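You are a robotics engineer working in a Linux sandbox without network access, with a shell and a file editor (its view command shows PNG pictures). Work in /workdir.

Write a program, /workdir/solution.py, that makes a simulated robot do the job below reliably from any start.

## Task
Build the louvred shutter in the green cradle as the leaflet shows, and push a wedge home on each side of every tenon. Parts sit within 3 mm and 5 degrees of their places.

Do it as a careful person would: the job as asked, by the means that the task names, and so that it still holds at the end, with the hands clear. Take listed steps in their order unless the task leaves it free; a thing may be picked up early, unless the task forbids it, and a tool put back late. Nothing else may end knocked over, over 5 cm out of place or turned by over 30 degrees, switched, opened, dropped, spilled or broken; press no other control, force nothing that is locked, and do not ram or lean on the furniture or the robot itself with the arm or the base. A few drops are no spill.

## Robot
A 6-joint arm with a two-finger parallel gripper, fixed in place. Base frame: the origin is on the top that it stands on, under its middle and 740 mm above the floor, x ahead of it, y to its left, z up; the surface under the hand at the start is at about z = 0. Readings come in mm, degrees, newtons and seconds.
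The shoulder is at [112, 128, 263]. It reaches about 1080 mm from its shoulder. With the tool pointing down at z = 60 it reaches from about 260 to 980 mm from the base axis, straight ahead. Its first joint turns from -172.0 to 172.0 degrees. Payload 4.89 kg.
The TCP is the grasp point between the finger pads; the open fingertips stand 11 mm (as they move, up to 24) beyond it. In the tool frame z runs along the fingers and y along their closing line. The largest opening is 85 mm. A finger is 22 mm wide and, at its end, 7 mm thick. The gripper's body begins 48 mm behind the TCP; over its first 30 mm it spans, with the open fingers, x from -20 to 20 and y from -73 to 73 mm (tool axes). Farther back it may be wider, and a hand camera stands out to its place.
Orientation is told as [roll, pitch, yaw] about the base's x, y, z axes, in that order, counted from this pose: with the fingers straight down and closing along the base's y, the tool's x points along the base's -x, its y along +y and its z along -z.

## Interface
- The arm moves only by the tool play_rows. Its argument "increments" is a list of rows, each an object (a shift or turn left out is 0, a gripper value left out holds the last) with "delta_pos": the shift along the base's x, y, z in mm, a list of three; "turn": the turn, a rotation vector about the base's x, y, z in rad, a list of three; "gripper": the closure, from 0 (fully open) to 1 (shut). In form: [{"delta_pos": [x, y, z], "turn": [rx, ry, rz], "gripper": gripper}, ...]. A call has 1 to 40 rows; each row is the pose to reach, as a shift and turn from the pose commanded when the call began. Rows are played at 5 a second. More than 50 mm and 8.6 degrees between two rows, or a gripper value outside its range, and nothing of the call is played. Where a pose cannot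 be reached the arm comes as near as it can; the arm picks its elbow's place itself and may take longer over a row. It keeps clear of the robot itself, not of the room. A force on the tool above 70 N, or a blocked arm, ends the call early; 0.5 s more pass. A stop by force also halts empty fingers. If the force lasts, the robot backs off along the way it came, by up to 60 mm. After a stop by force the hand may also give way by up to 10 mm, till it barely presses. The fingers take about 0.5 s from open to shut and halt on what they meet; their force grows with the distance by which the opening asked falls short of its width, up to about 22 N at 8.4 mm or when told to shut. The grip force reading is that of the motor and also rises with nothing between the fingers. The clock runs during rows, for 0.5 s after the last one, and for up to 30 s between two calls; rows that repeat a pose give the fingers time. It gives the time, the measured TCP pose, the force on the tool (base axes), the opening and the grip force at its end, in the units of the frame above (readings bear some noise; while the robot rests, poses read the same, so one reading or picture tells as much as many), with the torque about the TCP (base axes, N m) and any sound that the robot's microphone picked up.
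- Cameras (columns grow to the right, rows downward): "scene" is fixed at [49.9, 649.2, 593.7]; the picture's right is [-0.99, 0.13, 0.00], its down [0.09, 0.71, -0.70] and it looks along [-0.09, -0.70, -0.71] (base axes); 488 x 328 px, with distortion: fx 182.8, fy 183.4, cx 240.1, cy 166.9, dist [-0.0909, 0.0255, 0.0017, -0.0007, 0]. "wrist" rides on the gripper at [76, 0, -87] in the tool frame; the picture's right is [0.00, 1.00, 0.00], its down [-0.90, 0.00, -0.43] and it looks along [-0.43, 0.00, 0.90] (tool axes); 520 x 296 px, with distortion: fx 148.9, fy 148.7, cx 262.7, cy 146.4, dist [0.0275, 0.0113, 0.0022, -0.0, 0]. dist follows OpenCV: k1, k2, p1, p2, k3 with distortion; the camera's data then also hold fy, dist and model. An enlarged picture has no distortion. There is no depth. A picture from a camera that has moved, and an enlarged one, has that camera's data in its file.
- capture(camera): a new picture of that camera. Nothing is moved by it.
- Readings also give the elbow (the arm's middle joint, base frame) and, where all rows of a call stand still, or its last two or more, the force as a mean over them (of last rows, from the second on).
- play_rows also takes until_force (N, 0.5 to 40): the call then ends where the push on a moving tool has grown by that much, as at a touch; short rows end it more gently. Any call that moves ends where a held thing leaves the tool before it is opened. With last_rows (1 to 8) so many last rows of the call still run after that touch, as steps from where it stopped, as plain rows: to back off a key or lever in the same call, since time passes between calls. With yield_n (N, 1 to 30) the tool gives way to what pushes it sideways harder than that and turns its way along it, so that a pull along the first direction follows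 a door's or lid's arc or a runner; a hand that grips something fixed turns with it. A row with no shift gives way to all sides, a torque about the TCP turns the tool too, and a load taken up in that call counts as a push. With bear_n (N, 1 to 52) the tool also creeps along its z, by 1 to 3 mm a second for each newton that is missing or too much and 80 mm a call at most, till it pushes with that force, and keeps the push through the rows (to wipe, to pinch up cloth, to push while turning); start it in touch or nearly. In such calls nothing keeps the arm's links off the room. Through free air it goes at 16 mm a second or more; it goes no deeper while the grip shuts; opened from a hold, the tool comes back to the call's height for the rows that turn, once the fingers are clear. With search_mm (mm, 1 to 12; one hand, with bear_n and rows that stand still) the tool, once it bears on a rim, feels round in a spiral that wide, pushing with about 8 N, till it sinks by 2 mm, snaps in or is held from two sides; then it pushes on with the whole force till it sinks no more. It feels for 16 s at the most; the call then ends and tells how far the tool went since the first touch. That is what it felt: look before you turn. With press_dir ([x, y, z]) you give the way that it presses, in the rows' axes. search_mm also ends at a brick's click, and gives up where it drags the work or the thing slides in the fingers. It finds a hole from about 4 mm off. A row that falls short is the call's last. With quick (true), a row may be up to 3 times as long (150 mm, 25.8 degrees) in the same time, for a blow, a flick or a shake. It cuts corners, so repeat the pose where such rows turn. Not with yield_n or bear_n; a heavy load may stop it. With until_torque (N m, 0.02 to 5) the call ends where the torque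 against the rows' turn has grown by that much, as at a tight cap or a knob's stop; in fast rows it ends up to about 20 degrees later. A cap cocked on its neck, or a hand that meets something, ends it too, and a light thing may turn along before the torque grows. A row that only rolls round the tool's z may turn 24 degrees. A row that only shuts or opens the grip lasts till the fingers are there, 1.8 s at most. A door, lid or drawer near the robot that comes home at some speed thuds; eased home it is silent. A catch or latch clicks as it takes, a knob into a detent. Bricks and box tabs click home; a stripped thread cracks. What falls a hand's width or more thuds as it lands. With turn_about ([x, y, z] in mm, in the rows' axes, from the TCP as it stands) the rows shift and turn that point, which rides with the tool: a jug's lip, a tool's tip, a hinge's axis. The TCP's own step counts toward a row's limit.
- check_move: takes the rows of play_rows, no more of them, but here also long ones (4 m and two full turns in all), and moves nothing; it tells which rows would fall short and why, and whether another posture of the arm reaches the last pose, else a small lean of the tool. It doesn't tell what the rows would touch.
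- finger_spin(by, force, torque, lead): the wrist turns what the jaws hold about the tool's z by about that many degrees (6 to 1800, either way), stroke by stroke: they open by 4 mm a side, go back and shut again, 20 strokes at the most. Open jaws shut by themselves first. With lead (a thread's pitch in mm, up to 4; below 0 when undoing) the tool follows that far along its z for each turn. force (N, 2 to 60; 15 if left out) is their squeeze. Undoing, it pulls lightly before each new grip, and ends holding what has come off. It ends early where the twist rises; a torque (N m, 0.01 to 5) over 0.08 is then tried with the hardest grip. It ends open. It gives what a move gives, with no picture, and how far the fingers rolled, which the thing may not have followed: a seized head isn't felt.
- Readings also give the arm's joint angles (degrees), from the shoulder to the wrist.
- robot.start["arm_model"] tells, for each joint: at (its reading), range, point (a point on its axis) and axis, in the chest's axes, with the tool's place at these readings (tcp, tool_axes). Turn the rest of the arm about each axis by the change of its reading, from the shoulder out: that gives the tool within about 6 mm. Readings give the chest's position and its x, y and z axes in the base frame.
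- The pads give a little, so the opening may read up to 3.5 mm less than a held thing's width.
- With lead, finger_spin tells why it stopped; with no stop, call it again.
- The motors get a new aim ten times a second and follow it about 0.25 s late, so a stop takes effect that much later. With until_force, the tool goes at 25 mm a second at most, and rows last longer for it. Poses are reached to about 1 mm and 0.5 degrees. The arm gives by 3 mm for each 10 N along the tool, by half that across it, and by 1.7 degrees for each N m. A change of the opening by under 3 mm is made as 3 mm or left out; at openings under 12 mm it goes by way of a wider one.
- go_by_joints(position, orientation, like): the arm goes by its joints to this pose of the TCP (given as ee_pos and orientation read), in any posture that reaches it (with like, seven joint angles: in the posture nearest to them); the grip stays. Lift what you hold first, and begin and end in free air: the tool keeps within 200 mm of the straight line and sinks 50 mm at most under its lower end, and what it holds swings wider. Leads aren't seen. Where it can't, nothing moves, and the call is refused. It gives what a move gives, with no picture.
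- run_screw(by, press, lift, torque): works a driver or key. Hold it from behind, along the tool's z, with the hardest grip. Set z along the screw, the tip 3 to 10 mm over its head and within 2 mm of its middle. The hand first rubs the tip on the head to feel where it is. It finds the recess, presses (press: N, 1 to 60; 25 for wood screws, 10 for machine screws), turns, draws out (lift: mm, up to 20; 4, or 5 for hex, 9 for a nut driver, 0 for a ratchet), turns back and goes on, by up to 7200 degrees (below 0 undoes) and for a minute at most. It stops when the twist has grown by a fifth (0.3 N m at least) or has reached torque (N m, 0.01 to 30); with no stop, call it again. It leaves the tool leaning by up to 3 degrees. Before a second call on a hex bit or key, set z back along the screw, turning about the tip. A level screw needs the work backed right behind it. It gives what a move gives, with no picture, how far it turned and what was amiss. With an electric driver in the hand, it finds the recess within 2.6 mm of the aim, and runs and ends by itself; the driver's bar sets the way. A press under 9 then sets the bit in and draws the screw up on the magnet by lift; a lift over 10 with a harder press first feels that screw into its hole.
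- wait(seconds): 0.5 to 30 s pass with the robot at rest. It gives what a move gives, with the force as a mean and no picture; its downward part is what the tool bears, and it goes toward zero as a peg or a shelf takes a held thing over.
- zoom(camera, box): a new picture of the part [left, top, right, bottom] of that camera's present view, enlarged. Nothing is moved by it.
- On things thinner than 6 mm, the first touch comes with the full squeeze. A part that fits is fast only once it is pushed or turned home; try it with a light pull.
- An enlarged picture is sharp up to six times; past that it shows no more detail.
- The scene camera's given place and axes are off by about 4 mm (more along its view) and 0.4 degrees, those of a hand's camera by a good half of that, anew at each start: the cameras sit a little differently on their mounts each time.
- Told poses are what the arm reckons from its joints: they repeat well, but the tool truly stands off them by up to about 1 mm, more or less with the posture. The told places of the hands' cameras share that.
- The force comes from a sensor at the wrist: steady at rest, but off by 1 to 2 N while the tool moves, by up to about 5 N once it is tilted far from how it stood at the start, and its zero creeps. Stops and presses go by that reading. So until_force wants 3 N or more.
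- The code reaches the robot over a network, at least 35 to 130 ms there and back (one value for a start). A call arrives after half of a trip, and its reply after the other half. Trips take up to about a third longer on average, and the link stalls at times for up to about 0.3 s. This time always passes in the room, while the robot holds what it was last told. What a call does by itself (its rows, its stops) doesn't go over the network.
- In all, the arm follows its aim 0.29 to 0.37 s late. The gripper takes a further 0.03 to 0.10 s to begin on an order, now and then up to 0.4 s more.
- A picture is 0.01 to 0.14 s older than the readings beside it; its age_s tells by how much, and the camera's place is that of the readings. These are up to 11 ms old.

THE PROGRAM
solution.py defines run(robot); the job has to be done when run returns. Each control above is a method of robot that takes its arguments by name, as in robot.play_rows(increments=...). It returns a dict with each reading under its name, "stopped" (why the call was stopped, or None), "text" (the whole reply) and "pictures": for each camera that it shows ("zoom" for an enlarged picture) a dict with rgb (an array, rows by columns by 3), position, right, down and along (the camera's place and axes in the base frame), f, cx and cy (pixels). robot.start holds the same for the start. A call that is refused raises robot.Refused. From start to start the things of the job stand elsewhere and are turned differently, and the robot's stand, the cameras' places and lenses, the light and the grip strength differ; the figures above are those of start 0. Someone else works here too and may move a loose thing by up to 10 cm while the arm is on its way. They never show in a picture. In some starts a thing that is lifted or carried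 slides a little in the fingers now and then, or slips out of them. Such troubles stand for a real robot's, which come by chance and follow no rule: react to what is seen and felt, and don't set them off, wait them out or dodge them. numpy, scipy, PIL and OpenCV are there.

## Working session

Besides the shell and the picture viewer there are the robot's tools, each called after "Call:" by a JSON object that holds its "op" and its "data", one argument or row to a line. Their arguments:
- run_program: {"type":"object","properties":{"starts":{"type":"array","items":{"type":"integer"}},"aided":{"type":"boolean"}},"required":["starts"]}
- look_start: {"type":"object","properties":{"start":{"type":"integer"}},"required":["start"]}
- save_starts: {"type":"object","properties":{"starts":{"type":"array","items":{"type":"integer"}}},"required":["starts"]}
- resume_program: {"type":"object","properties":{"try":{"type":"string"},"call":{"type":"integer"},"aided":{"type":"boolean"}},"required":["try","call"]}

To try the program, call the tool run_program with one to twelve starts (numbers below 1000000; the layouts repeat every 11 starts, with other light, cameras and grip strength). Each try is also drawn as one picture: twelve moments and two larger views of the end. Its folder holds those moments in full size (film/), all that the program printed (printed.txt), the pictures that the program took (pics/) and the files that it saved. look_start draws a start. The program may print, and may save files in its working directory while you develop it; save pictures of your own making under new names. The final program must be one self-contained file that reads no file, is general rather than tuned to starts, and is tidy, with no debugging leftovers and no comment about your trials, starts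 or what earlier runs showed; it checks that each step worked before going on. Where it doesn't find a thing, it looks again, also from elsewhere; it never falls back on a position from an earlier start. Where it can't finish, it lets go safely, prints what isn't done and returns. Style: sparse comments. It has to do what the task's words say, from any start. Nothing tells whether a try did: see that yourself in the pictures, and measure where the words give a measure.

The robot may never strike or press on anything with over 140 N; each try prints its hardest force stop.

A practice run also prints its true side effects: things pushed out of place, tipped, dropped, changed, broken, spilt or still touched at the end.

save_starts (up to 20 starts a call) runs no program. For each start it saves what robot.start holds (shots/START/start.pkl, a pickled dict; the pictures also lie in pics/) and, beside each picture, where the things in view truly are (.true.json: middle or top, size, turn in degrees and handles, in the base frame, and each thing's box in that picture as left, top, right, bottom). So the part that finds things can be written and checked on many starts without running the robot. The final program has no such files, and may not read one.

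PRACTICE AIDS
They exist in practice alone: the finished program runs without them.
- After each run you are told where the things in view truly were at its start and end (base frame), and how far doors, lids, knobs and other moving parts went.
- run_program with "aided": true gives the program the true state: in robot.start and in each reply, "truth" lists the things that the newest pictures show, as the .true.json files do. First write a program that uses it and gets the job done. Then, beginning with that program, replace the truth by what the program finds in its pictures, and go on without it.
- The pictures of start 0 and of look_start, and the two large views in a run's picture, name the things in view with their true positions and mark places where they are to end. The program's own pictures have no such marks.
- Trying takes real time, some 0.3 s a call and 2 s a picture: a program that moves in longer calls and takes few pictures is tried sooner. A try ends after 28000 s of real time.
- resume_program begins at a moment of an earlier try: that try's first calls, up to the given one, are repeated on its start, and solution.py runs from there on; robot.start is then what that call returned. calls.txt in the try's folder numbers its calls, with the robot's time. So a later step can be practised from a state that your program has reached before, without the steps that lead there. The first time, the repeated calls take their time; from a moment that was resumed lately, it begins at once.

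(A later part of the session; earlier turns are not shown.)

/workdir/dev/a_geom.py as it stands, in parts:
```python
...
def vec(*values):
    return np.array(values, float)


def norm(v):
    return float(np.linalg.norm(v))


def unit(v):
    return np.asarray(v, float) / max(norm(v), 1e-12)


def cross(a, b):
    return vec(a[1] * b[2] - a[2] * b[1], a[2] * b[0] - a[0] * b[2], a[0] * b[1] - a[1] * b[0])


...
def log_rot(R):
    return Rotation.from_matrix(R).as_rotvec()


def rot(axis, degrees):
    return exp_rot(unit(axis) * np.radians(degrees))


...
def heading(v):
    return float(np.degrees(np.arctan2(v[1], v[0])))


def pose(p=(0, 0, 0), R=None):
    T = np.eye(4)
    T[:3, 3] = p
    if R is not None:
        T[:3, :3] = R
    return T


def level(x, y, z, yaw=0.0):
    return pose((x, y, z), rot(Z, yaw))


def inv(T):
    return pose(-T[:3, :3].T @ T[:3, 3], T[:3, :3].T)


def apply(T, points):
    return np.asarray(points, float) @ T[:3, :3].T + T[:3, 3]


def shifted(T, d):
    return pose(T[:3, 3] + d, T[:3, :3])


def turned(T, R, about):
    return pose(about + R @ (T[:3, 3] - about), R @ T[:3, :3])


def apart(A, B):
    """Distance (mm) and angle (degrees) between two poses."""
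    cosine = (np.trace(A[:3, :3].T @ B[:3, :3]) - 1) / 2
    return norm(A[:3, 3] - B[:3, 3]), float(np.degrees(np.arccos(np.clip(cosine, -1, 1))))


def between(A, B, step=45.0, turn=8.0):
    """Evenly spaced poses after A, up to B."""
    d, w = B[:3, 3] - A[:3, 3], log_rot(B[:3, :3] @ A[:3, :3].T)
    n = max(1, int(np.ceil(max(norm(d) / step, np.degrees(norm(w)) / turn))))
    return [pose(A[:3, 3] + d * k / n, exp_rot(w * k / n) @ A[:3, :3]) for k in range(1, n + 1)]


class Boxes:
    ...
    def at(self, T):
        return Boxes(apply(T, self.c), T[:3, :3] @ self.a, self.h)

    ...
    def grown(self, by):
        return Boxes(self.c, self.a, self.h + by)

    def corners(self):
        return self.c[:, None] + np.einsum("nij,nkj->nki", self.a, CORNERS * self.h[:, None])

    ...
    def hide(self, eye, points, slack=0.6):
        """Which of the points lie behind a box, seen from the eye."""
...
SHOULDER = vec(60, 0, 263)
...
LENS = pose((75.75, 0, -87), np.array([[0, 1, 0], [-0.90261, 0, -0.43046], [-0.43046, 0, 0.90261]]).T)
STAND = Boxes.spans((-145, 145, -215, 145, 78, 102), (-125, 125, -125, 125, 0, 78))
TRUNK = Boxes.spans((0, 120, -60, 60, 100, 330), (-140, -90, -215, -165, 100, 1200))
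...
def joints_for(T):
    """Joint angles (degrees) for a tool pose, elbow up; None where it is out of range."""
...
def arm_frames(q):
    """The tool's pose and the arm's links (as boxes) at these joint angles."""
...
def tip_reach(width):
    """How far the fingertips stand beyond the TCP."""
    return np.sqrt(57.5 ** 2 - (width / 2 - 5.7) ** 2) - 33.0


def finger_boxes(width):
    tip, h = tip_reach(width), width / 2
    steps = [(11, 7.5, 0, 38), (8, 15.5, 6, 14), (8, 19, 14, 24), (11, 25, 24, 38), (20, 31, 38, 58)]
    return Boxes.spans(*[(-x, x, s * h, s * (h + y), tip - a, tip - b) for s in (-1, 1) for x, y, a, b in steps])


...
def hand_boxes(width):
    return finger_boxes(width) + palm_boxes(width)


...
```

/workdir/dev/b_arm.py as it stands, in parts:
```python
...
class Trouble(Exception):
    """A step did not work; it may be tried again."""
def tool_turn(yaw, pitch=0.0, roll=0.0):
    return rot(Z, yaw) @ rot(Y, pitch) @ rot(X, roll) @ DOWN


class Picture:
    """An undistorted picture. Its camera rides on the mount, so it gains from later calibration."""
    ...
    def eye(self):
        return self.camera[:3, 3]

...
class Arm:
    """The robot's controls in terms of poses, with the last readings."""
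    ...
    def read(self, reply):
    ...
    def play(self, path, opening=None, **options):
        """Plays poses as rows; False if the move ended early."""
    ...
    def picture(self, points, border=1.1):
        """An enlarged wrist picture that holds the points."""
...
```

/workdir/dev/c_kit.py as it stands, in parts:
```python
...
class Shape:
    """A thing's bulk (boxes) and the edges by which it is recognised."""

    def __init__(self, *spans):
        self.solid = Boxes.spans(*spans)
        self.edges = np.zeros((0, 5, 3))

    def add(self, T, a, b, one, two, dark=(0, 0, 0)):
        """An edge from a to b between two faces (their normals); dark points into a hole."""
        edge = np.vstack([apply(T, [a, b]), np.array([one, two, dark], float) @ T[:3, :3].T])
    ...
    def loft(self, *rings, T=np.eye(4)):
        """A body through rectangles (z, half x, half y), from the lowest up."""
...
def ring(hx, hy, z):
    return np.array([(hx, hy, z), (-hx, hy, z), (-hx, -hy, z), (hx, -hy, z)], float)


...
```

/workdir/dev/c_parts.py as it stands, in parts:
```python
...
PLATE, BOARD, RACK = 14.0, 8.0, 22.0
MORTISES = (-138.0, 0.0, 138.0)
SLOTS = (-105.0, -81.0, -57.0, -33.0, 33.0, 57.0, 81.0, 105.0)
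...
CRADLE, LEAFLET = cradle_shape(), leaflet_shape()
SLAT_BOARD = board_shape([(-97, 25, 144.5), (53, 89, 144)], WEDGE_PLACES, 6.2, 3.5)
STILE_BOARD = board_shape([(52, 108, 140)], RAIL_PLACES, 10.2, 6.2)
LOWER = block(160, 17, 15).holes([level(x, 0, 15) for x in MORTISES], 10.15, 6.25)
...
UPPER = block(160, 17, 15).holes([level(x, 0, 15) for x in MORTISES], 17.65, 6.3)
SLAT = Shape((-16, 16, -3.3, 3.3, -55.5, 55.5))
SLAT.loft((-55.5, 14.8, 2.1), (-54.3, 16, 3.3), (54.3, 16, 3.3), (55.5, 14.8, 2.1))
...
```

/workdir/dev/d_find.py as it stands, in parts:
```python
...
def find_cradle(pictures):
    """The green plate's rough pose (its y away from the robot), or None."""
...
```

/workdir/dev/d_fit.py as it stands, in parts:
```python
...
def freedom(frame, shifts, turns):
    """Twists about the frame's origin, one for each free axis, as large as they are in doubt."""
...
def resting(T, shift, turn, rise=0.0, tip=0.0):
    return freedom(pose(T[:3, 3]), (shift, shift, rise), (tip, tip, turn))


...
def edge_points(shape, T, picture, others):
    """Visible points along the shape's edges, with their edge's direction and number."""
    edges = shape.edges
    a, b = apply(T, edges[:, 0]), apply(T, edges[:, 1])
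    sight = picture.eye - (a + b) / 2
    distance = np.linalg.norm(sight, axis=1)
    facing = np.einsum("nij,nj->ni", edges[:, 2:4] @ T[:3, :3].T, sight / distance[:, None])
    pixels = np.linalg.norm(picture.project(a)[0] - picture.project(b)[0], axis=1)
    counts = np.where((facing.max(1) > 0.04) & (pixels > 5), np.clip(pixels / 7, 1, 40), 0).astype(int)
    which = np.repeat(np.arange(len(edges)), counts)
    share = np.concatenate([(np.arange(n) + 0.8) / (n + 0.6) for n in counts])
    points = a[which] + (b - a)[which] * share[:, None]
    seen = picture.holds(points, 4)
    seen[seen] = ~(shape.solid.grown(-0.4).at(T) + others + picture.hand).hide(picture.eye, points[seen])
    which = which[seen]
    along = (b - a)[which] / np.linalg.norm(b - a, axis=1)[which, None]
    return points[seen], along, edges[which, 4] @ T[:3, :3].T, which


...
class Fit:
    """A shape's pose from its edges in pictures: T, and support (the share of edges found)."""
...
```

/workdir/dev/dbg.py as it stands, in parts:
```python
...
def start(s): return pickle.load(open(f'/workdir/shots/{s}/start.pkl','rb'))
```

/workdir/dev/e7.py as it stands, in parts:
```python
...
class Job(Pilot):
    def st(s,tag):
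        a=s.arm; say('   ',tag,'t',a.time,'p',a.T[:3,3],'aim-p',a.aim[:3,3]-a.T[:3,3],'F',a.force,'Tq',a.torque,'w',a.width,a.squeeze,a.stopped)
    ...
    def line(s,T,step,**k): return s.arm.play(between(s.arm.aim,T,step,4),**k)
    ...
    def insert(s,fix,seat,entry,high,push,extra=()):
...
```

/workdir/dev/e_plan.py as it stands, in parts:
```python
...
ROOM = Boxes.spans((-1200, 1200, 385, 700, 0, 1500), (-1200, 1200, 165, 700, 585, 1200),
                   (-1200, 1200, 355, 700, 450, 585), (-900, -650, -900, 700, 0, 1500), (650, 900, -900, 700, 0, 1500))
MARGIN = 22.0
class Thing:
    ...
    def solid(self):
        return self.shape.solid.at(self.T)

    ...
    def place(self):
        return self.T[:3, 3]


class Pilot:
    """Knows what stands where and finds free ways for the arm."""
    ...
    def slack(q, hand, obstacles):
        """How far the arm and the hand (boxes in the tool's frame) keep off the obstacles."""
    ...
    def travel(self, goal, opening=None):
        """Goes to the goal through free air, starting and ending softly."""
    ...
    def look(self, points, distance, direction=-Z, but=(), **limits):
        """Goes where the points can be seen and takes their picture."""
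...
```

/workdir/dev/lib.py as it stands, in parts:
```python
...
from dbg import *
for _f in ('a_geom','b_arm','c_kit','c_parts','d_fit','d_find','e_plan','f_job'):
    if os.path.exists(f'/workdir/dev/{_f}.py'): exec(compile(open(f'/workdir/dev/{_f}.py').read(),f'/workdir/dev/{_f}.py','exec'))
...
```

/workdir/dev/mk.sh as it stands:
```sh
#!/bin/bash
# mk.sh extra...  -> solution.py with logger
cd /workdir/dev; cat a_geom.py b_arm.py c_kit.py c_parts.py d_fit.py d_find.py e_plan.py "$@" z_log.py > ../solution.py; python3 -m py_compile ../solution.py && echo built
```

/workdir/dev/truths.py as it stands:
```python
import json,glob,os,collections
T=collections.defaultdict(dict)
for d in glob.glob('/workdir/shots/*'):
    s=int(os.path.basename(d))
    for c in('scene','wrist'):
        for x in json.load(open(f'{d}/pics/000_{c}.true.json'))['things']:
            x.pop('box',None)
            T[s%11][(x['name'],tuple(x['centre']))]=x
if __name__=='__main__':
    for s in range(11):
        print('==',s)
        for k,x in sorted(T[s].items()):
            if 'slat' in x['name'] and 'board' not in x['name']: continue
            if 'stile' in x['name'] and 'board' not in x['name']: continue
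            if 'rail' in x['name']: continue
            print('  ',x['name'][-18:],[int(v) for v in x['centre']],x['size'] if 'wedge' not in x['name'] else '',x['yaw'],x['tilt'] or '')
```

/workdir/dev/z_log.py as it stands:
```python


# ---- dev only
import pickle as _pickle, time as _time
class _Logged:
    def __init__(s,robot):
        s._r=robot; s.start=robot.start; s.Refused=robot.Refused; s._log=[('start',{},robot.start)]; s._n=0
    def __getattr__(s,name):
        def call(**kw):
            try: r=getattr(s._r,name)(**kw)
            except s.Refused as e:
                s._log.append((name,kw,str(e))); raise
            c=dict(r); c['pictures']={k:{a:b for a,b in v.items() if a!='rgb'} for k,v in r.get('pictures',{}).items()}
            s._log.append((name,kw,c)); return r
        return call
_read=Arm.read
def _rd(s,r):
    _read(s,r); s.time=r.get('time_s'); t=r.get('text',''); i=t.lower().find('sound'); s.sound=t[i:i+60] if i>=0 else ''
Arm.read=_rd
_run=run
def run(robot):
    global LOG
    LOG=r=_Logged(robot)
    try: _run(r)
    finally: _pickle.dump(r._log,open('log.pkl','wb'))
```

```bash
cd /workdir/runs/016_start10 && cut -c1-170 notes.txt | head -70; cat /workdir/dev/e6.py
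```

```text
cradle [608.39 113.39   0.  ] [  -0.     -0.   -134.96] 0.7627590642425983 [ 2.18  2.11 -1.6 ] [-0.03 -0.05  0.27]
grasp lower stile (np.float64(1.8), 0, 34)
pre lower stile moved [-0.28 -0.06 -0.36] [0.23 0.21 0.15] 0.86 128
    down t 24.0 p [822.63 377.24  37.87] aim-p [ 0.12 -0.17  0.15] F [-0.3  0.3  0.3] Tq [-0.05 -0.04  0.01] w 50.0 0.1 None
    shut t 25.7 p [822.53 377.24  37.97] aim-p [ 0.22 -0.17  0.05] F [0.5 0.6 0.1] Tq [-0.08  0.04  0.  ] w 34.0 39.5 None
    lift t 27.2 p [822.43 376.94  57.87] aim-p [0.32 0.13 0.15] F [ 0.2  0.2 -2.2] Tq [-0.06  0.02 -0.01] w 34.0 39.9 None
    hover t 33.0 p [608.23 113.74  94.47] aim-p [ 0.34 -0.14 -0.14] F [ 0.6 -0.1 -1.3] Tq [-0.03  0.09  0.04] w 34.0 39.7 None
  held [0.71 0.15 0.53] [ 0.03  0.72 -0.01] 0.84 110 [0.04 0.19 0.31 0.93 0.2  0.09]
  fix [0.52 0.13 0.  ] [ 0.    0.   -0.09] 0.76 62 [0.22 0.27 0.59]
  held [-0.1   0.01 -0.79] [-0.02 -0.63  0.01] 0.85 110 [0.04 0.2  0.29 0.92 0.18 0.09]
  fix [0.67 0.25 0.  ] [ 0.    0.   -0.08] 0.79 54 [0.15 0.16 0.52]
  servo [-0.43 -0.45 -0.4 ] 0.17
  servo [-0.26 -0.51  0.  ] 0.06
  servo [-0.03 -0.25 -0.1 ] 0.17
   step [-0.05 -0.16 19.3 ] F [ 0.1  0.4 -1.5] Tq [-0.08  0.   -0.02] 34.0 None 
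   step [-0.26 -0.23 16.2 ] F [ 0.1  0.4 -1.3] Tq [-0.08  0.02  0.03] 34.0 None 
   step [-0.23 -0.1  13.3 ] F [ 0.6  0.8 -0.9] Tq [-0.17  0.12  0.  ] 34.0 None 
   step [ 0.02 -0.24 10.69] F [1.2 1.9 1.3] Tq [-0.34  0.21  0.01] 34.0 None 
   step [-0.26 -0.19  7.9 ] F [1.  1.4 1.5] Tq [-0.31  0.2   0.01] 34.0 None 
   step [-1.04 -0.2   4.3 ] F [-0.3 -0.2  1. ] Tq [ 0.19 -0.25  0.04] 34.0 None 
   step [-1.02 -0.41  1.81] F [1.5 0.  1. ] Tq [ 0.21 -0.27 -0.02] 34.0 None 
   step [-0.65 -0.48 -0.6 ] F [-0.5  0.5  4.9] Tq [-0.21  0.07  0.03] 34.0 None 
   step [-0.68 -0.48 -0.6 ] F [-1.1 -1.   9.5] Tq [ 0.2  -0.04  0.01] 34.0 None 
   step [-0.7  -0.41 -0.7 ] F [-4.7  0.  18.7] Tq [-0.07  0.07  0.04] 34.0 None 
  held [-0.06  0.05 -0.67] [-0.02 -0.13 -0.08] 0.84 110 [0.04 0.2  0.33 0.92 0.2  0.09]
  fix [1.12 0.43 0.  ] [0.   0.   0.03] 0.84 39 [0.14 0.14 0.52]
    open t 52.8 p [607.43 112.94  43.37] aim-p [ 0.1 -0.1  0. ] F [0.2 0.1 0.4] Tq [-0.03  0.04  0.01] w 44.4 0.1 None
low [ 0.38 -0.1  29.35] [ 0.    0.   -0.01] 0.8635855742897338
grasp oak slat (np.float64(6.3), 12, 32)
pre oak slat moved [0.24 1.26 0.37] [ 0.23 -0.07 -0.11] 0.66 157
    down t 62.9 p [338.73  22.54 122.97] aim-p [ 0.01 -0.53 -0.34] F [1.2 0.4 0.2] Tq [-0.07  0.14  0.02] w 48.4 0.0 None
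    shut t 64.6 p [338.73  22.54 122.57] aim-p [ 0.01 -0.53  0.06] F [1.  0.  0.1] Tq [-0.03  0.13  0.04] w 32.0 39.7 None
    lift t 66.1 p [338.53  22.64 142.47] aim-p [ 0.21 -0.63  0.16] F [ 1.  0. -1.] Tq [-0.02  0.13  0.  ] w 32.0 39.6 None
    hover t 70.2 p [665.13 188.34 193.77] aim-p [-0.23 -0.5   0.27] F [ 0.6 -0.5 -0.2] Tq [0.02 0.05 0.  ] w 32.0 39.5 None
  held [ 1.57  0.72 -1.92] [-0.13  0.17  0.34] 0.48 165 [0.09 0.04 0.19 0.14 0.04 0.21]
  fix [-0.45 -0.12  0.  ] [ 0.   0.  -0.2] 0.83 75 [0.09 0.1  0.47]
  held [-0.29  0.58  0.49] [ 0.59  0.01 -0.39] 0.57 131 [0.11 0.05 0.22 0.16 0.05 0.25]
  fix [-0.69 -0.1   0.  ] [ 0.    0.   -0.03] 0.84 108 [0.07 0.08 0.29]
  servo [-0.03 -0.63  0.31] 0.11
  servo [-0.13 -0.13  0.11] 0.11
   step [-0.05  0.33 10.99] F [0.6 0.4 4.8] Tq [-0.09  0.22 -0.02] 32.0 None 
   step [-0.15  0.44 10.9 ] F [-0.4  0.  11.6] Tq [-0.08  0.39 -0.03] 32.0 None 
  held [ 0.2   0.01 -0.2 ] [ 0.08 -0.04 -0.23] 0.6 130 [0.11 0.05 0.23 0.15 0.05 0.23]
  fix [-0.4  0.1  0. ] [ 0.    0.   -0.08] 0.83 110 [0.07 0.08 0.28]
    open t 79.5 p [687.53 187.64 158.37] aim-p [ 0.1  0.1 -0.1] F [1.3 0.1 0.2] Tq [-0.05  0.15  0.  ] w 41.6 0.2 None
grasp oak slat None
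def rectpts(T,x0,x1,y0,y1,z=0): return apply(T,[(x,y,z) for x in (x0,(x0+x1)/2,x1) for y in (y0,(y0+y1)/2,y1)])
def run(robot):
    a=Arm(robot); p=Pilot(a)
    C=find_cradle([Picture(robot.start['pictures']['scene']),Picture(robot.start['pictures']['wrist'],a)])
    p.room=ROOM.at(C); p.things=[Thing('cradle',CRADLE,C),Thing('leaflet',LEAFLET,C@level(0,280,0))]
    p.unseen=Boxes.spans((-650,-190,-400,400,0,145),(190,650,-400,400,0,145)).at(C)
    h=heading(C[:3,0]); cx,cy=C[:3,0],C[:3,1]
    def look(P,d,dirn=-Z,**k):
        try:
            p.look(P,d,dirn,but=p.things,**k); a.wait(1.0); a.picture(P)
        except Trouble as e: print('trouble',e)
    plate=rectpts(C,-180,180,-80,80,12)
    look(rectpts(C,-520,520,-200,250),520)
    for y in (90,270): look(plate,260,yaws=[h+y])
    look(plate,300,yaws=[h+0,h+180])
    for s in (1,-1):
        U=rectpts(C,s*100,s*180,-40,40,25)
        look(U,170,-Z+s*cx*0.45)
        look(U,170,-Z+cy*0.5)
    look(apply(C,[(x,y,z) for x in(-215,215) for y,z in((185,0),(320,265))]),450,-Z+cy*0.8)
    look(rectpts(C,230,560,-260,260),430)
    look(rectpts(C,230,560,-200,200),380,-Z+cx*0.5)
    look(rectpts(C,-520,-190,-260,260),430)
    look(rectpts(C,-520,-190,-200,200),380,-Z-cx*0.5)
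```

```bash
cd /workdir/dev && python3 - <<'E'
s=open('c_parts.py').read()
i=s.index('SLAT = Shape(')
s=s[:i]+'''SLAT = Shape((-16, 16, -3.5, 3.5, -55.5, 55.5))
SLAT.loft((-55.5, 15, 2.5), (-54.5, 16, 3.5), (54.5, 16, 3.5), (55.5, 15, 2.5))
RAIL = Shape((-18, 18, -17, 17, -53.6, 37.4), (-10, 10, -6, 6, -66.5, 66.5))
RAIL.loft((-66.5, 9, 5), (-65.5, 10, 6), (-53.6, 10, 6)).loft((-53.6, 18, 17), (37.4, 18, 17))
RAIL.loft((37.4, 10, 6), (65.5, 10, 6), (66.5, 9, 5))
WEDGE = Shape((-4, 4, -6, 6, 6, 17), (-3, 3, -6, 6, -6, 6), (-2.3, 2.3, -6, 6, -17, -6))
WEDGE.loft((-17, 2.2, 6), (17, 4.65, 6))
SLAT.turns = [np.eye(4), pose(R=rot(Y, 180))]


class Grasp:
    """A way to hold a part: the tool's pose in its frame, with the fingers leaning about their closing line.

    A skewed grasp comes in askew and lets the pads turn the part square."""

    def __init__(self, closing, width, tip, lean, cost, skew=0.0, length=Z):
        along = rot(closing, lean) @ -Z
        self.width, self.lean, self.cost = width, lean, cost + abs(lean) / 2 + 3 * abs(skew)
        self.tool = pose(tip - tip_reach(width) * along, np.array([cross(closing, along), closing, along]).T)
        self.pads = pose(tip - 8 * along, np.array([cross(closing, Z), closing, Z]).T)
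        self.pick = turned(self.tool, rot(length, skew), self.pads[:3, 3])


def pinches(closing, width, points, bite, leans, cost=0.0, skews=(0,), length=Z):
    """Grasps whose fingertips reach by the bite past one of the points."""
    return [Grasp(s * closing, width, point + bite * rot(s * closing, lean) @ -Z, lean, cost + 3 * k, skew, length)
            for k, point in enumerate(points) for lean in leans for s in (1, -1) for skew in skews]


def nips(closing, width, z, reach):
    """Grasps for a thin part that lies flat: the pads' low corners reach that far past its axis."""
    found = []
    for s, lean in itertools.product((1, -1), both(38, 45, 52, 70, 90)):
        along = rot(s * closing, lean) @ -Z
        down = unit(along * (1, 1, 0))
        across = unit(np.sign(abs(lean) - 89.9) * Z + 0 * down - (along @ down) * 0) if False else None
        found.append((s, lean, along, down))
    return found
'''
open('c_parts.py','w').write(s[:s.index('def nips')]+'''def nips(closing, width, z, reach):
    """Grasps for a thin part that lies flat: the pads' low corners reach that far past its axis."""
    grasps = []
    for s, lean in itertools.product((1, -1), both(38, 45, 52, 70, 90)):
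        R = rot(s * closing, lean)
        down = unit(R @ -Z * (1, 1, 0))
        grasps.append(Grasp(s * closing, width, z * Z + reach * down - 11 * R @ down, lean, 8))
    return grasps


def both(*values):
    return [s * v for v in values for s in (1, -1)]


LEANS = [0] + both(12, 25, 38, 45, 52)
SKEWS = [0] + both(6, 12, 17)
LOWER.grasps = UPPER.grasps = pinches(Y, 34, [(x, 0, 3) for x in (0, 14, -14)], 11, LEANS[:5], 0, SKEWS, X)
SLAT.grasps = pinches(X, 32, [(0, y, 44) for y in (0, 4, -4)], 9, LEANS[:7]) + nips(X, 32, 46, 2.2)
RAIL.grasps = []
for _closing, _width in ((Y, 34), (X, 36)):
    RAIL.grasps += pinches(_closing, _width, [(0, 0, 24)], 10, LEANS, _width - 34)
    RAIL.grasps += pinches(_closing, _width, [(0, 0, -6)], 8, both(65, 78, 90, 102, 115), 0, SKEWS)
WEDGE.grasps = (pinches(Y, 12, [(0, 0, 11)], 4, LEANS[:5]) + nips(Y, 12, 12, 3.0)
                + pinches(X, 8.6, [(0, 0, 11)], 4, LEANS[:3], 25))


''')
s=open('c_kit.py').read()
s=s.replace('''        self.edges = np.zeros((0, 5, 3))
''','''        self.edges = np.zeros((0, 5, 3))
        self.turns, self.grasps = [np.eye(4)], []
        self.foot = vec(0, 0, self.solid.corners()[..., 2].min())
''').replace('"""A thing\'s bulk (boxes) and the edges by which it is recognised."""','"""A thing\'s bulk (boxes), the edges by which it is recognised, and the ways to hold it."""')
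open('c_kit.py','w').write(s)
s=open('d_fit.py').read()
s=s.replace("+ others + picture.hand).hide","+ others + picture.hand.grown(1.5)).hide")
open('d_fit.py','w').write(s)
E
python3 - <<'E'
import sys; sys.path.insert(0,'/workdir/dev')
from lib import *
for g in WEDGE.grasps[10:20]:
    c=finger_boxes(12)[:1].at(g.tool).corners()[0]; print(g.lean,c[:,0].min().round(1),c[:,0].max().round(1),c[:,2].min().round(1))
print([len(s.grasps) for s in (LOWER,SLAT,RAIL,WEDGE)])
E
```

```text
38 -3.0 37.7 -1.5
-38 -37.7 3.0 -1.5
45 -3.0 39.4 -3.6
-45 -39.4 3.0 -3.6
52 -3.0 40.5 -5.3
-52 -40.5 3.0 -5.3
70 -3.0 40.2 -8.7
-70 -40.2 3.0 -8.7
90 -3.0 35.0 -10.0
-90 -35.0 3.0 -10.0
[210, 62, 324, 36]
```

```bash
cd /workdir/dev && cat > f_hand.py <<'E'
# ---------------------------------------------------------------- picking and fitting parts


class Seat:
    """Where a part goes: its pose on a base, and how deep it sinks below the rim on its way."""

    def __init__(self, base, local, depth, push, hover=(0, 0, 0)):
        self.base, self.local, self.depth, self.push, self.hover = base, local, depth, push, vec(*hover)

    @property
    def T(self):
        return self.base.T @ self.local if self.base else self.local


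class Lost(Trouble):
    """A part is not where it was thought to be."""


class Fitter(Pilot):
    NUDGES = [(0, 0), (0, 0), (0, 0.9), (0, -0.9), (0.9, 0), (-0.9, 0), (0.8, 1.6), (-0.8, -1.6), (-1.6, 0.8), (1.6, -0.8)]

    def room_at(self, T, widths, obstacles, way):
        """The least slack of the hand at a pose and on the way out of it."""
        least = MARGIN
        for d in way:
            q = joints_for(shifted(T, d))
            for width in widths if not norm(d) else widths[:1]:
                least = min(least, self.slack(q, hand_boxes(width), obstacles))
                if least < 0.5:
                    return least
        return least

    def holds_of(self, part):
        """The grasps that can take the part as it lies: (cost, its pose, grasp, opening)."""
        obstacles, found = self.obstacles(part), []
        for turn, grasp in itertools.product(part.shape.turns, part.shape.grasps):
            T = part.T @ turn @ grasp.pick
            if T[2, 2] > -0.58 or abs((part.T @ grasp.tool)[2, 1]) > 0.3 or joints_for(T) is None:
                continue
            for gap in (18, 9):
                way = [0 * Z, -15 * T[:3, 2], -45 * T[:3, 2], 30 * Z]
                room = self.room_at(T, (grasp.width + gap, grasp.width), obstacles, way)
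                if room >= 0.5:
                    found.append((grasp.cost + 18 - gap + 3 * max(0, 5 - room), part.T @ turn, grasp, grasp.width + gap))
                    break
        return sorted(found, key=lambda hold: hold[0])

    def choose(self, part, seats, holds):
        """The best hold that also serves one of the seats, with that seat; None if there is none."""
        obstacles, bulk, best = self.obstacles(part), self.bulk(part), (np.inf, None, None)
        for hold in holds:
            cost, T, grasp, _ = hold
            for rank, seat in enumerate(seats):
                if cost + rank / 4 >= best[0]:
                    break
                tool = seat.T @ grasp.tool
                q = joints_for(tool)
                if q is None or tool[2, 2] > -0.58 or abs(tool[2, 1]) > 0.1:
                    continue
                way = [0 * Z, 20 * Z, (seat.depth + 30) * Z, -40 * tool[:3, 2]]
                room = self.room_at(tool, (grasp.width + 9, grasp.width), obstacles, way)
                if room < 0.5:
                    continue
                low = part.solid.at(inv(part.T)).corners().reshape(-1, 3)
                low = apply(seat.T, low[low[:, 2] < part.shape.foot[2] + 1]) + (seat.depth + 4) * Z
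                hidden = bulk.hide((tool @ LENS)[:3, 3] + (seat.depth + 4) * Z, low).mean()
                twist = abs(q[5] - joints_for(T @ grasp.pick)[5])
                total = cost + rank / 4 + 3 * max(0, 6 - room) + 25 * hidden + twist / 40
                if total < best[0]:
                    best = total, hold, seat
        return best[1:] if best[1] else None

    def line(self, goal, step, opening=None, **options):
        return self.arm.play(between(self.arm.aim, goal, step, 3), opening, **options)

    def check_hold(self):
        if abs(self.arm.width - self.grasp.width) > 3.5 or self.arm.squeeze < 8:
            part, self.held = self.held, None
            part.T, part.sure = self.arm.T @ self.grip, False
            raise Lost(f"the {part.name} is not in the fingers")

    def pick(self, part, hold):
        arm = self.arm
        _, part.T, grasp, opening = hold
        tool = part.T @ grasp.pick
        self.travel(shifted(tool, -45 * tool[:3, 2]), opening)
        picture = arm.picture(part.solid.corners(), 1.3)
        fit = Fit(part.shape, part.T, [picture], resting(part.T, 2.5, 3, 0.1, 0.6), self.bulk(part))
        say('pre', part.name, fm(inv(part.T) @ fit.T), round(fit.support, 2), fit.count)
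        if fit.support < 0.45:
            part.sure = False
            raise Lost(f"the {part.name} is not where it was")
        part.T = fit.T
        tool = part.T @ grasp.pick
        self.line(shifted(tool, -38 * tool[:3, 2]), 10)
        if not self.line(tool, 4, until_force=7):
            left = (tool[:3, 3] - arm.T[:3, 3]) @ tool[:3, 2]
            self.line(shifted(arm.T, Z if left < 2.5 else -45 * tool[:3, 2]), 10)
            if left >= 2.5:
                part.sure = False
                raise Lost(f"the fingers met something at the {part.name}")
        self.st('down')
        arm.play([arm.aim] * 4, 0)
        self.st('shut')
        self.held, self.grasp = part, grasp
        off = inv(tool) @ arm.T
        self.grip = inv(grasp.tool @ pose(off[:3, 3] * (1, 0, 1)))
        self.check_hold()
        self.line(shifted(arm.aim, 20 * Z), 4, until_force=14)
        self.st('lift')
        self.line(shifted(arm.aim, 25 * Z), 12)
        self.check_hold()

    def sight(self, seat):
        """Finds the held part and its base in one picture; gives the part's goal as that picture has it."""
        arm, part = self.arm, self.held
        self.check_hold()
        corners = part.shape.solid.at(arm.T @ self.grip).corners().reshape(-1, 3)
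        mouth = apply(seat.T, part.shape.foot + seat.depth * Z + ring(30, 24, 0))
        points = np.vstack([corners, mouth])
        picture = arm.picture(points)
        T, bulk = picture.tool @ self.grip, self.bulk()
        pads = T @ self.grasp.pads
        fit = Fit(part.shape, T, [picture], freedom(pads, (1.5, 1, 0), (0.5, 2, 0.8)), bulk)
        slid = Fit(part.shape, T, [picture], freedom(pads, (4, 1, 4), (0.5, 5, 0.8)), bulk)
        say('  held', fm(inv(pads) @ fit.T @ inv(T) @ pads), round(fit.support, 2), fit.count, 'slid', fm(inv(pads) @ slid.T @ inv(T) @ pads), round(slid.support, 2))
        if slid.support > fit.support + 0.07:
            fit = slid
        self.grip, part.T = inv(picture.tool) @ fit.T, fit.T
        if not seat.base:
            return seat.T
        base = seat.base
        fit = Fit(base.shape, base.T, [picture], resting(base.T, 1, 0.2), self.bulk(base) + part.solid)
        say('  base', fm(inv(base.T) @ fit.T), round(fit.support, 2), fit.count, fit.doubt)
        return fit.T @ seat.local if fit.support > 0.5 and fit.count > 15 else seat.T

    def servo(self, goal):
        """Brings the held part's foot to the goal. The joints stick, so each try takes a short run-up."""
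        arm, foot = self.arm, self.held.shape.foot
        tool = goal @ inv(self.grip)
        side = unit(cross(Z, tool[:3, 3] - SHOULDER))
        for k in range(5):
            arm.play([shifted(tool, 2 * (-1) ** k * side + 3 * Z)] * 2 + [tool])
            miss = apply(goal, foot) - apply(arm.T @ self.grip, foot)
            say('  servo', miss, round(apart(arm.T, tool)[1], 2))
            if norm(miss[:2]) < 0.3 + 0.05 * k and abs(miss[2]) < 1:
                break
            arm.aim = shifted(arm.aim, -miss * (0.5 if norm(miss) < 1.2 else 0.9))

    def height_over(self, goal):
        foot = self.held.shape.foot
        return (apply(self.arm.T @ self.grip, foot) - apply(goal, foot))[2]

    def insert(self, seat):
        arm, part = self.arm, self.held
        self.travel(shifted(seat.T, (seat.depth + 30) * Z + seat.hover) @ inv(self.grip))
        goal = self.sight(seat)
        if seat.hover[2]:
            self.servo(shifted(goal, (seat.depth + 24 + seat.hover[2]) * Z))
        self.line(shifted(goal, (seat.depth + 5) * Z) @ inv(self.grip), 5, until_force=6)
        for nudge in self.NUDGES:
            goal = self.sight(seat)
            self.servo(shifted(goal @ pose((*nudge, 0)), (seat.depth + 2.5) * Z))
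            self.line(shifted(arm.aim, -7 * Z), 1.2, until_force=4)
            self.st('rim', self.height_over(goal))
            if self.height_over(goal) < seat.depth - 3:
                self.line(shifted(arm.aim, -(self.height_over(goal) + 3) * Z), 2, until_force=6)
                for _ in range(12):
                    self.st('in', self.height_over(goal))
                    if arm.force[2] > seat.push or self.height_over(goal) < -3:
                        break
                    self.line(shifted(arm.aim, -2 * Z), 1)
                if self.height_over(goal) < 2:
                    part.T = seat.T
                    return
            self.line(shifted(arm.T, (seat.depth + 4 - self.height_over(goal)) * Z), 3)
        raise Trouble(f"the {part.name} does not go in")

    def release(self):
        arm = self.arm
        self.line(shifted(arm.aim, ((arm.T[:3, 3] - arm.aim[:3, 3])[2] + 0.3) * Z), 2)
        self.st('ease')
        arm.play([arm.aim] * 3, self.grasp.width + 9)
        self.held = None
        self.line(shifted(arm.aim, -16 * arm.aim[:3, 2]), 5)
        self.line(shifted(arm.aim, -24 * arm.aim[:3, 2] + 15 * Z), 15)


E
cat > y_dev.py <<'E'
np.set_printoptions(precision=2,suppress=True,linewidth=200)
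import pickle,os
OUT=open('notes.txt','w')
def say(*a): print(*a,file=OUT,flush=True)
def fm(T): return f"{T[:3,3].round(1)}{np.degrees(log_rot(T[:3,:3])).round(1)}".replace('  ',' ').replace('  ',' ')
def _st(s,tag,h=None):
    a=s.arm; say('   ',tag,'' if h is None else f'h={h:.1f}','t',round(a.time),'aim-p',(a.aim[:3,3]-a.T[:3,3]).round(1),'F',a.force,'w',a.width,str(a.stopped or '')[:40],a.sound)
Pilot.st=_st
E
cat > e8.py <<'E'
def rectpts(T,x0,x1,y0,y1,z=0): return apply(T,[(x,y,z) for x in (x0,(x0+x1)/2,x1) for y in (y0,(y0+y1)/2,y1)])
def tp(x): return level(*x['centre'],x['yaw'])
def run(robot):
    a=Arm(robot); p=Fitter(a)
    C=find_cradle([Picture(robot.start['pictures']['scene']),Picture(robot.start['pictures']['wrist'],a)])
    cr=Thing('cradle',CRADLE,C); p.room=ROOM.at(C); p.things=[cr,Thing('leaflet',LEAFLET,C@level(0,180,0))]
    for x in robot.start['truth']:
        sh={'lower stile':LOWER,'upper stile':UPPER,'tenoned rail':RAIL,'oak slat':SLAT,'small walnut wedge':WEDGE}.get(x['name'])
        if sh: p.things.append(Thing(x['name'],sh,tp(x)))
    of=lambda sh:[x for x in p.things if x.shape is sh]
    for x in of(SLAT): x.T[2,3]=63.5
    h=heading(C[:3,0]); plate=rectpts(C,-180,180,-80,80,12)
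    pics=[p.look(plate,280,but=p.things,yaws=[h+y]) for y in (90,0,270)]
    f=Fit(CRADLE,C,pics,resting(C,5,1.5),calibrate=True); cr.T=C=f.T; say('cradle',fm(C),f.support,fm(a.mount))
    def fit(part,seat):
        hold,seat=p.choose(part,[seat],p.holds_of(part)); g=hold[2]; say('== grasp',part.name,round(hold[0],1),g.lean,g.width,g.pads[:3,3].round(),'call',len(LOG._log))
        p.pick(part,hold); p.insert(seat); p.release()
        pic=a.picture(part.solid.corners()); f=Fit(part.shape,part.T,[pic],resting(part.T,1,1,0,1),p.bulk(part)); say('after',fm(inv(part.T)@f.T),round(f.support,2))
    low=of(LOWER)[0]; fit(low,Seat(cr,level(0,0,PLATE+15),18,12))
    pic=p.look(low.solid.corners(),200,but=[low]); f=Fit(LOWER,low.T,[pic],resting(low.T,1,.3)); say('low',fm(inv(C)@f.T),f.support); low.T=f.T
    for x,sl in zip(SLOTS,of(SLAT)): fit(sl,Seat(low,level(x,0,15-10+55.5,45),10,8,C[:3,0]*14-C[:3,1]*14))
    for x,r in zip(MORTISES,of(RAIL)): fit(r,Seat(low,level(x,0,15+53.6),13,14,(0,0,80)))
    box=rectpts(low.T,-165,165,-20,20,115)
    p.look(box,230,but=p.things); p.look(np.vstack([box,box-Z*120]),260,-Z+C[:3,1]*1.2,but=p.things)
    up=of(UPPER)[0]
    pickle.dump(([(x.name,x.T) for x in p.things],a.mount,a.bias,a.aim),open('state.pkl','wb')); say('call',len(LOG._log))
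    p.NUDGES=p.NUDGES[:3]
    fit(up,Seat(low,level(0,0,121),29,25))
    p.look(box+Z*40,200,but=p.things)
E
sed -i 's/e_plan.py "\$@"/e_plan.py f_hand.py y_dev.py "$@"/' mk.sh; sed -i "s/'e_plan','f_job'/'e_plan','f_hand','g_job'/" lib.py; ./mk.sh e8.py
```

```text
built
```

Call:
{"op": "run_program", "data": {
  "starts": [10],
  "aided": true
}}

```text
start 10: the program crashed; ended at 84 s after 51 calls; force stops 0; side effects: none; picture: runs/018_start10/film.png
truly, at the start (base frame, mm): lower stile middle [823.0, 377.0, 23.0], turned -42.0 degrees; upper stile middle [872.0, 432.0, 23.0], turned -42.0 degrees; tenoned rail middle [679.0, 382.0, 76.0], turned -132.0 degrees; tenoned rail middle [761.0, 308.0, 76.0], turned -132.0 degrees; tenoned rail middle [843.0, 235.0, 76.0], turned -132.0 degrees; oak slat middle [336.0, 25.0, 64.0], turned -135.0 degrees; oak slat middle [288.0, -23.0, 64.0], turned -135.0 degrees; oak slat middle [392.0, -32.0, 64.0], turned -135.0 degrees; oak slat middle [344.0, -80.0, 64.0], turned -135.0 degrees; oak slat middle [449.0, -88.0, 64.0], turned -135.0 degrees; oak slat middle [401.0, -136.0, 64.0], turned -135.0 degrees; oak slat middle [506.0, -145.0, 64.0], turned -135.0 degrees; oak slat middle [457.0, -193.0, 64.0], turned -135.0 degrees; small walnut wedge middle [579.0, -160.0, 3.0], turned 135.0 degrees; small walnut wedge middle [360.0, -166.0, 25.0], turned 120.0 degrees; small walnut wedge middle [359.0, -264.0, 25.0], turned 81.0 degrees
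truly, at the end (base frame, mm): lower stile middle [608.0, 113.0, 29.0], turned -135.0 degrees; upper stile middle [872.0, 432.0, 23.0], turned -42.0 degrees; tenoned rail middle [679.0, 382.0, 76.0], turned -132.0 degrees; tenoned rail middle [761.0, 308.0, 76.0], turned -132.0 degrees; tenoned rail middle [843.0, 235.0, 76.0], turned -132.0 degrees; oak slat middle [682.0, 187.0, 86.0], turned -90.0 degrees; oak slat middle [288.0, -23.0, 64.0], turned -135.0 degrees; oak slat middle [392.0, -32.0, 64.0], turned -135.0 degrees; oak slat middle [344.0, -80.0, 64.0], turned -135.0 degrees; oak slat middle [449.0, -88.0, 64.0], turned -135.0 degrees; oak slat middle [401.0, -136.0, 64.0], turned -135.0 degrees; oak slat middle [506.0, -145.0, 64.0], turned -135.0 degrees; oak slat middle [457.0, -193.0, 64.0], turned -135.0 degrees; small walnut wedge middle [579.0, -160.0, 3.0], turned 135.0 degrees; small walnut wedge middle [360.0, -166.0, 25.0], turned 120.0 degrees; shutter cradle middle [608.0, 113.0, 16.0], turned -135.0 degrees
Traceback (most recent call last):
  File "solution.py", line 1127, in run
    try: _run(r)
         ~~~~^^^
  File "solution.py", line 1095, in run
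    for x,sl in zip(SLOTS,of(SLAT)): fit(sl,Seat(low,level(x,0,15-10+55.5,45),10,8,C[:3,0]*14-C[:3,1]*14))
                                     ~~~^^^^^^^^^^^^^^^^^^^^^^^^^^^^^^^^^^^^^^^^^^^^^^^^^^^^^^^^^^^^^^^^^^
  File "solution.py", line 1090, in fit
    hold,seat=p.choose(part,[seat],p.holds_of(part)); g=hold[2]; say('== grasp',part.name,round(hold[0],1),g.lean,g.width,g.pads[:3,3].round(),'call',len(LOG._log))
    ^^^^^^^^^
TypeError: cannot unpack non-iterable NoneType object
```

```bash
cd /workdir/runs/018_start10 && cut -c1-170 notes.txt; grep -n -m3 -i "push on\|touch" calls.txt | cut -c1-300
```

```text
cradle [608.3 113.4 0. ][ -0. -0. -134.9] 0.7483698438272901 [ 2.1 2.1 -1.6][-0. -0. 0.3]
== grasp lower stile 0.0 0 34 [0. 0. 0.] call 8
pre lower stile [-0.3 -0.3 -0. ][-0. -0.2 0.1] 0.87 124
    down  t 22 aim-p [-0.1 -0.1  0.1] F [ 0.2 -0.2  0.6] w 52.0  
    shut  t 24 aim-p [-0.1 -0.1 -0.1] F [0.3 0.4 0.5] w 34.0  
    lift  t 26 aim-p [ 0.3  0.2 -0.1] F [ 0.1  0.2 -2.3] w 34.0  
  held [0.4 0.4 0. ][0. 0.4 0.1] 0.85 104 slid [0.5 0.4 0.3][0. 0.1 0.2] 0.85
  base [0.2 0.3 0. ][ 0. 0. -0.] 0.78 61 [0.23 0.28 0.59]
  held [-0. -0. -0.][ 0. 0. -0.] 0.86 104 slid [ 0. -0. 0.3][ 0. -0.2 -0. ] 0.86
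  base [ 0.3 -0. 0. ][ 0. 0. -0.1] 0.8 57 [0.15 0.17 0.53]
  servo [ 0.25 -0.13 -0.09] 0.35
    rim h=13.4 t 37 aim-p [ 0.3 -0.1  0.1] F [ 0.2  0.2 -1.6] w 34.0  
    in h=-0.0 t 40 aim-p [0. 0. 0.] F [ 0.4  0.3 -0.7] w 34.0 stopped in row 9: the force on the tool  
    in h=-0.0 t 41 aim-p [ 0.  -0.1 -2. ] F [0.  0.6 3.4] w 34.0  
    in h=-0.0 t 42 aim-p [ 0.  0. -4.] F [-1.1  0.1  7.7] w 34.0  
    in h=-0.1 t 43 aim-p [-0.1  0.  -5.9] F [-3.2 -1.  13.3] w 34.0  
    ease  t 45 aim-p [-0.1  0.   0. ] F [ 0.3  0.4 -1.2] w 34.0  
after [0.4 0.1 0. ][-0.1 0. -0. ] 0.87
low [ 0.9 0. 29. ][0. 0. 0.] 0.8619821609867364
== grasp oak slat 3.0 0 32 [ 0.  4. 43.] call 32
pre oak slat [0.3 0.8 0.2][-0.3 0. 0.2] 0.63 182
    down  t 62 aim-p [-0.8  0.2  0.2] F [-0.2  0.2  0.3] w 50.4  
    shut  t 63 aim-p [-0.7  0.3 -0. ] F [ 0.   0.  -0.2] w 32.0  
    lift  t 65 aim-p [-0.4 -0.   0.1] F [-0.2  0.1 -0.7] w 32.0  
  held [-0.3 0.5 -0. ][-0.3 -0. -0.1] 0.74 132 slid [-1.1 0.5 1.2][-0.3 -0.3 -0.1] 0.75
  base [-0.9 0.5 0. ][0. 0. 0.1] 0.8 52 [0.1  0.12 0.37]
  held [-0.1 0. -0. ][-0. 0.2 -0.1] 0.74 114 slid [-1. -0.2 1.5][ 0.2 -0.2 -0. ] 0.75
  base [-0.7 0.2 0. ][ 0. 0. -0.] 0.81 83 [0.1  0.11 0.37]
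  servo [-1.32 -0.63 -0.25] 0.56
  servo [0.18 0.17 0.24] 0.55
    rim h=5.7 t 76 aim-p [ 0.7  0.9 -0.2] F [0.1 0.1 0.3] w 32.0  
    in h=-3.2 t 78 aim-p [0.3 0.8 0.1] F [-0.1  0.1 -0.1] w 32.0  
    ease  t 79 aim-p [0.3 0.8 0.2] F [0.1 0.1 0. ] w 32.0  
after [0.1 0.3 0. ][ 0.9 0.3 -0.1] 0.69
```

```bash
cd /workdir/dev && cat > off.py <<'E'
from lib import *
import truths
def say(*a): pass
SH={'lower stile':LOWER,'upper stile':UPPER,'tenoned rail':RAIL,'oak slat':SLAT,'small walnut wedge':WEDGE}
class NoArm:
    def __init__(s): s.width=85.; s.aim=s.T=pose((500,0,300),tool_turn(0)); s.q=joints_for(s.T); s.mount=np.eye(4)
def world(n):
    """things of a layout from the merged truths (lying things get a guessed roll)"""
    out=[]
    for x in truths.T[n%11].values():
        sh=SH.get(x['name'])
        if not sh or any(norm(t.place-x['centre'])<4 for t in out): continue
        T=level(*x['centre'],x['yaw'])
        if x['tilt'] and x['tilt']>45: T=T@pose(R=rot(Y,x['tilt']))
        if sh is SLAT: T[2,3]=63.5
        out.append(Thing(x['name'],sh,T))
    st=start(n); C=find_cradle([Picture(st['pictures']['scene'])])
    sl=[t for t in out if t.shape is SLAT]; low=[t for t in out if t.shape is LOWER][0]
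    B1=level(*np.mean([t.place for t in sl],0)[:2],0,heading(sl[0].T[:3,0]))@level(36,0,0)
    B2=level(*low.place[:2],0,heading(low.T[:3,0])-90)@level(-12,0,0)
    return [Thing('cradle',CRADLE,C),Thing('leaflet',LEAFLET,C@level(0,180,0)),Thing('slat board',SLAT_BOARD,B1),Thing('stile board',STILE_BOARD,B2)]+out
E
cat > t16.py <<'E'
from off import *
import time
for n in (10,7,1,0,8,9):
    p=Fitter(NoArm()); p.things=world(n); p.room=ROOM.at(p.things[0].T)
    t=time.time(); print(n,[ (tuple(x.place[:2].round().astype(int).tolist()),len(h),h and (round(h[0][0]),h[0][2].lean)) for x in p.things if x.shape is SLAT for h in [p.holds_of(x)]],round(time.time()-t,1))
p=Fitter(NoArm()); p.things=world(10); x=[t for t in p.things if t.shape is SLAT and t.place[0]<290][0]
for g in SLAT.grasps[:14]:
    T=x.T@g.pick; q=joints_for(T); 
    if q is None: print(g.lean,None); continue
    h=hand_boxes(50).at(T); L=arm_frames(q)[1]
    print(g.lean,q.round(),(h+L[2:]).gap(L[:1]+TRUNK),h.gap(L[1:2]),h.gap(STAND),h.gap(p.obstacles(x)))
E
python3 t16.py
```

```text
10 [((336, 25), 24, (3, 0)), ((288, -23), 9, (12, 25)), ((392, -32), 30, (0, 0)), ((344, -80), 15, (0, 0)), ((449, -88), 35, (0, 0)), ((401, -136), 18, (0, 0)), ((506, -145), 40, (0, 0)), ((457, -193), 19, (0, 0))] 0.5
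7 [((336, 25), 24, (3, 0)), ((288, -23), 9, (12, 25)), ((392, -32), 30, (0, 0)), ((344, -80), 15, (0, 0)), ((449, -88), 35, (0, 0)), ((401, -136), 18, (0, 0)), ((506, -145), 40, (0, 0)), ((457, -193), 19, (0, 0))] 0.5
1 [((336, 25), 24, (3, 0)), ((288, -23), 9, (12, 25)), ((392, -32), 30, (0, 0)), ((344, -80), 15, (0, 0)), ((449, -88), 35, (0, 0)), ((401, -136), 18, (0, 0)), ((506, -145), 40, (0, 0)), ((457, -193), 19, (0, 0))] 0.5
0 [((407, -85), 46, (0, 0)), ((453, -135), 46, (0, 0)), ((466, -31), 46, (0, 0)), ((512, -81), 45, (0, 0)), ((526, 23), 46, (0, 0)), ((571, -28), 46, (0, 0)), ((585, 77), 40, (0, 0)), ((631, 26), 42, (0, 0))] 1.0
8 [((400, -159), 46, (0, 0)), ((448, -207), 46, (0, 0)), ((456, -102), 46, (0, 0)), ((504, -151), 46, (0, 0)), ((513, -46), 46, (0, 0)), ((561, -94), 43, (0, 0)), ((569, 11), 43, (0, 0)), ((617, -37), 43, (0, 0))] 1.0
9 [((470, -159), 46, (0, 0)), ((518, -207), 46, (0, 0)), ((527, -102), 43, (0, 0)), ((575, -151), 43, (0, 0)), ((583, -46), 45, (0, 0)), ((631, -94), 43, (0, 0)), ((640, 11), 42, (0, 0)), ((688, -37), 41, (0, 0))] 1.0
0 None
0 None
12 None
12 [-42. -17. 155. 126.  89.   3.] 17.63579520950458 40.0 40.0 5.429373549113606
-12 None
-12 None
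25 None
25 [-43.  -7. 147. 116.  89.   2.] 40.0 40.0 40.0 5.504058408400596
-25 None
-25 None
38 None
38 [-43.   4. 140. 106.  89.   1.] 40.0 40.0 40.0 6.1888230452974256
-38 None
-38 None
```

```bash
cd /workdir/dev && python3 - <<'E'
s=open('f_hand.py').read()
s=s.replace('''        return self.base.T @ self.local if self.base else self.local

''','''        return self.base.T @ self.local if self.base else self.local

    def both_ways(self):
        return [self, Seat(self.base, self.local @ level(0, 0, 0, 180), self.depth, self.push, self.hover)]

''')
open('f_hand.py','w').write(s)
s=open('e8.py').read()
s=s.replace("p.choose(part,[seat],","p.choose(part,seat.both_ways(),").replace("15-10+55.5,45),10,8","15-14+55.5,45),14,8")
open('e8.py','w').write(s)
E
./mk.sh e8.py
```

```text
built
```

Call:
{"op": "run_program", "data": {
  "starts": [10],
  "aided": true
}}

```text
start 10: the program crashed; ended at 87 s after 53 calls; force stops 0; side effects: none; picture: runs/019_start10/film.png
truly, at the start (base frame, mm): lower stile middle [823.0, 377.0, 23.0], turned -42.0 degrees; upper stile middle [872.0, 432.0, 23.0], turned -42.0 degrees; tenoned rail middle [679.0, 382.0, 76.0], turned -132.0 degrees; tenoned rail middle [761.0, 308.0, 76.0], turned -132.0 degrees; tenoned rail middle [843.0, 235.0, 76.0], turned -132.0 degrees; oak slat middle [336.0, 25.0, 64.0], turned -135.0 degrees; oak slat middle [288.0, -23.0, 64.0], turned -135.0 degrees; oak slat middle [392.0, -32.0, 64.0], turned -135.0 degrees; oak slat middle [344.0, -80.0, 64.0], turned -135.0 degrees; oak slat middle [449.0, -88.0, 64.0], turned -135.0 degrees; oak slat middle [401.0, -136.0, 64.0], turned -135.0 degrees; oak slat middle [506.0, -145.0, 64.0], turned -135.0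 degrees; oak slat middle [457.0, -193.0, 64.0], turned -135.0 degrees; small walnut wedge middle [579.0, -160.0, 3.0], turned 135.0 degrees; small walnut wedge middle [360.0, -166.0, 25.0], turned 120.0 degrees; small walnut wedge middle [359.0, -264.0, 25.0], turned 81.0 degrees
truly, at the end (base frame, mm): lower stile middle [608.0, 113.0, 29.0], turned -135.0 degrees; upper stile middle [872.0, 432.0, 23.0], turned -42.0 degrees; tenoned rail middle [679.0, 382.0, 76.0], turned -132.0 degrees; tenoned rail middle [761.0, 308.0, 76.0], turned -132.0 degrees; tenoned rail middle [843.0, 235.0, 76.0], turned -132.0 degrees; oak slat middle [682.0, 187.0, 86.0], turned -90.0 degrees; oak slat middle [288.0, -23.0, 64.0], turned -135.0 degrees; oak slat middle [392.0, -32.0, 64.0], turned -135.0 degrees; oak slat middle [344.0, -80.0, 64.0], turned -135.0 degrees; oak slat middle [449.0, -88.0, 64.0], turned -135.0 degrees; oak slat middle [401.0, -136.0, 64.0], turned -135.0 degrees; oak slat middle [506.0, -145.0, 64.0], turned -135.0 degrees; oak slat middle [457.0, -193.0, 64.0], turned -135.0 degrees; small walnut wedge middle [579.0, -160.0, 3.0], turned 135.0 degrees; small walnut wedge middle [360.0, -166.0, 25.0], turned 120.0 degrees; shutter cradle middle [608.0, 113.0, 16.0], turned -135.0 degrees
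Traceback (most recent call last):
  File "solution.py", line 1130, in run
    try: _run(r)
         ~~~~^^^
  File "solution.py", line 1098, in run
    for x,sl in zip(SLOTS,of(SLAT)): fit(sl,Seat(low,level(x,0,15-14+55.5,45),14,8,C[:3,0]*14-C[:3,1]*14))
                                     ~~~^^^^^^^^^^^^^^^^^^^^^^^^^^^^^^^^^^^^^^^^^^^^^^^^^^^^^^^^^^^^^^^^^^
  File "solution.py", line 1093, in fit
    hold,seat=p.choose(part,seat.both_ways(),p.holds_of(part)); g=hold[2]; say('== grasp',part.name,round(hold[0],1),g.lean,g.width,g.pads[:3,3].round(),'call',len(LOG._log))
    ^^^^^^^^^
TypeError: cannot unpack non-iterable NoneType object
```

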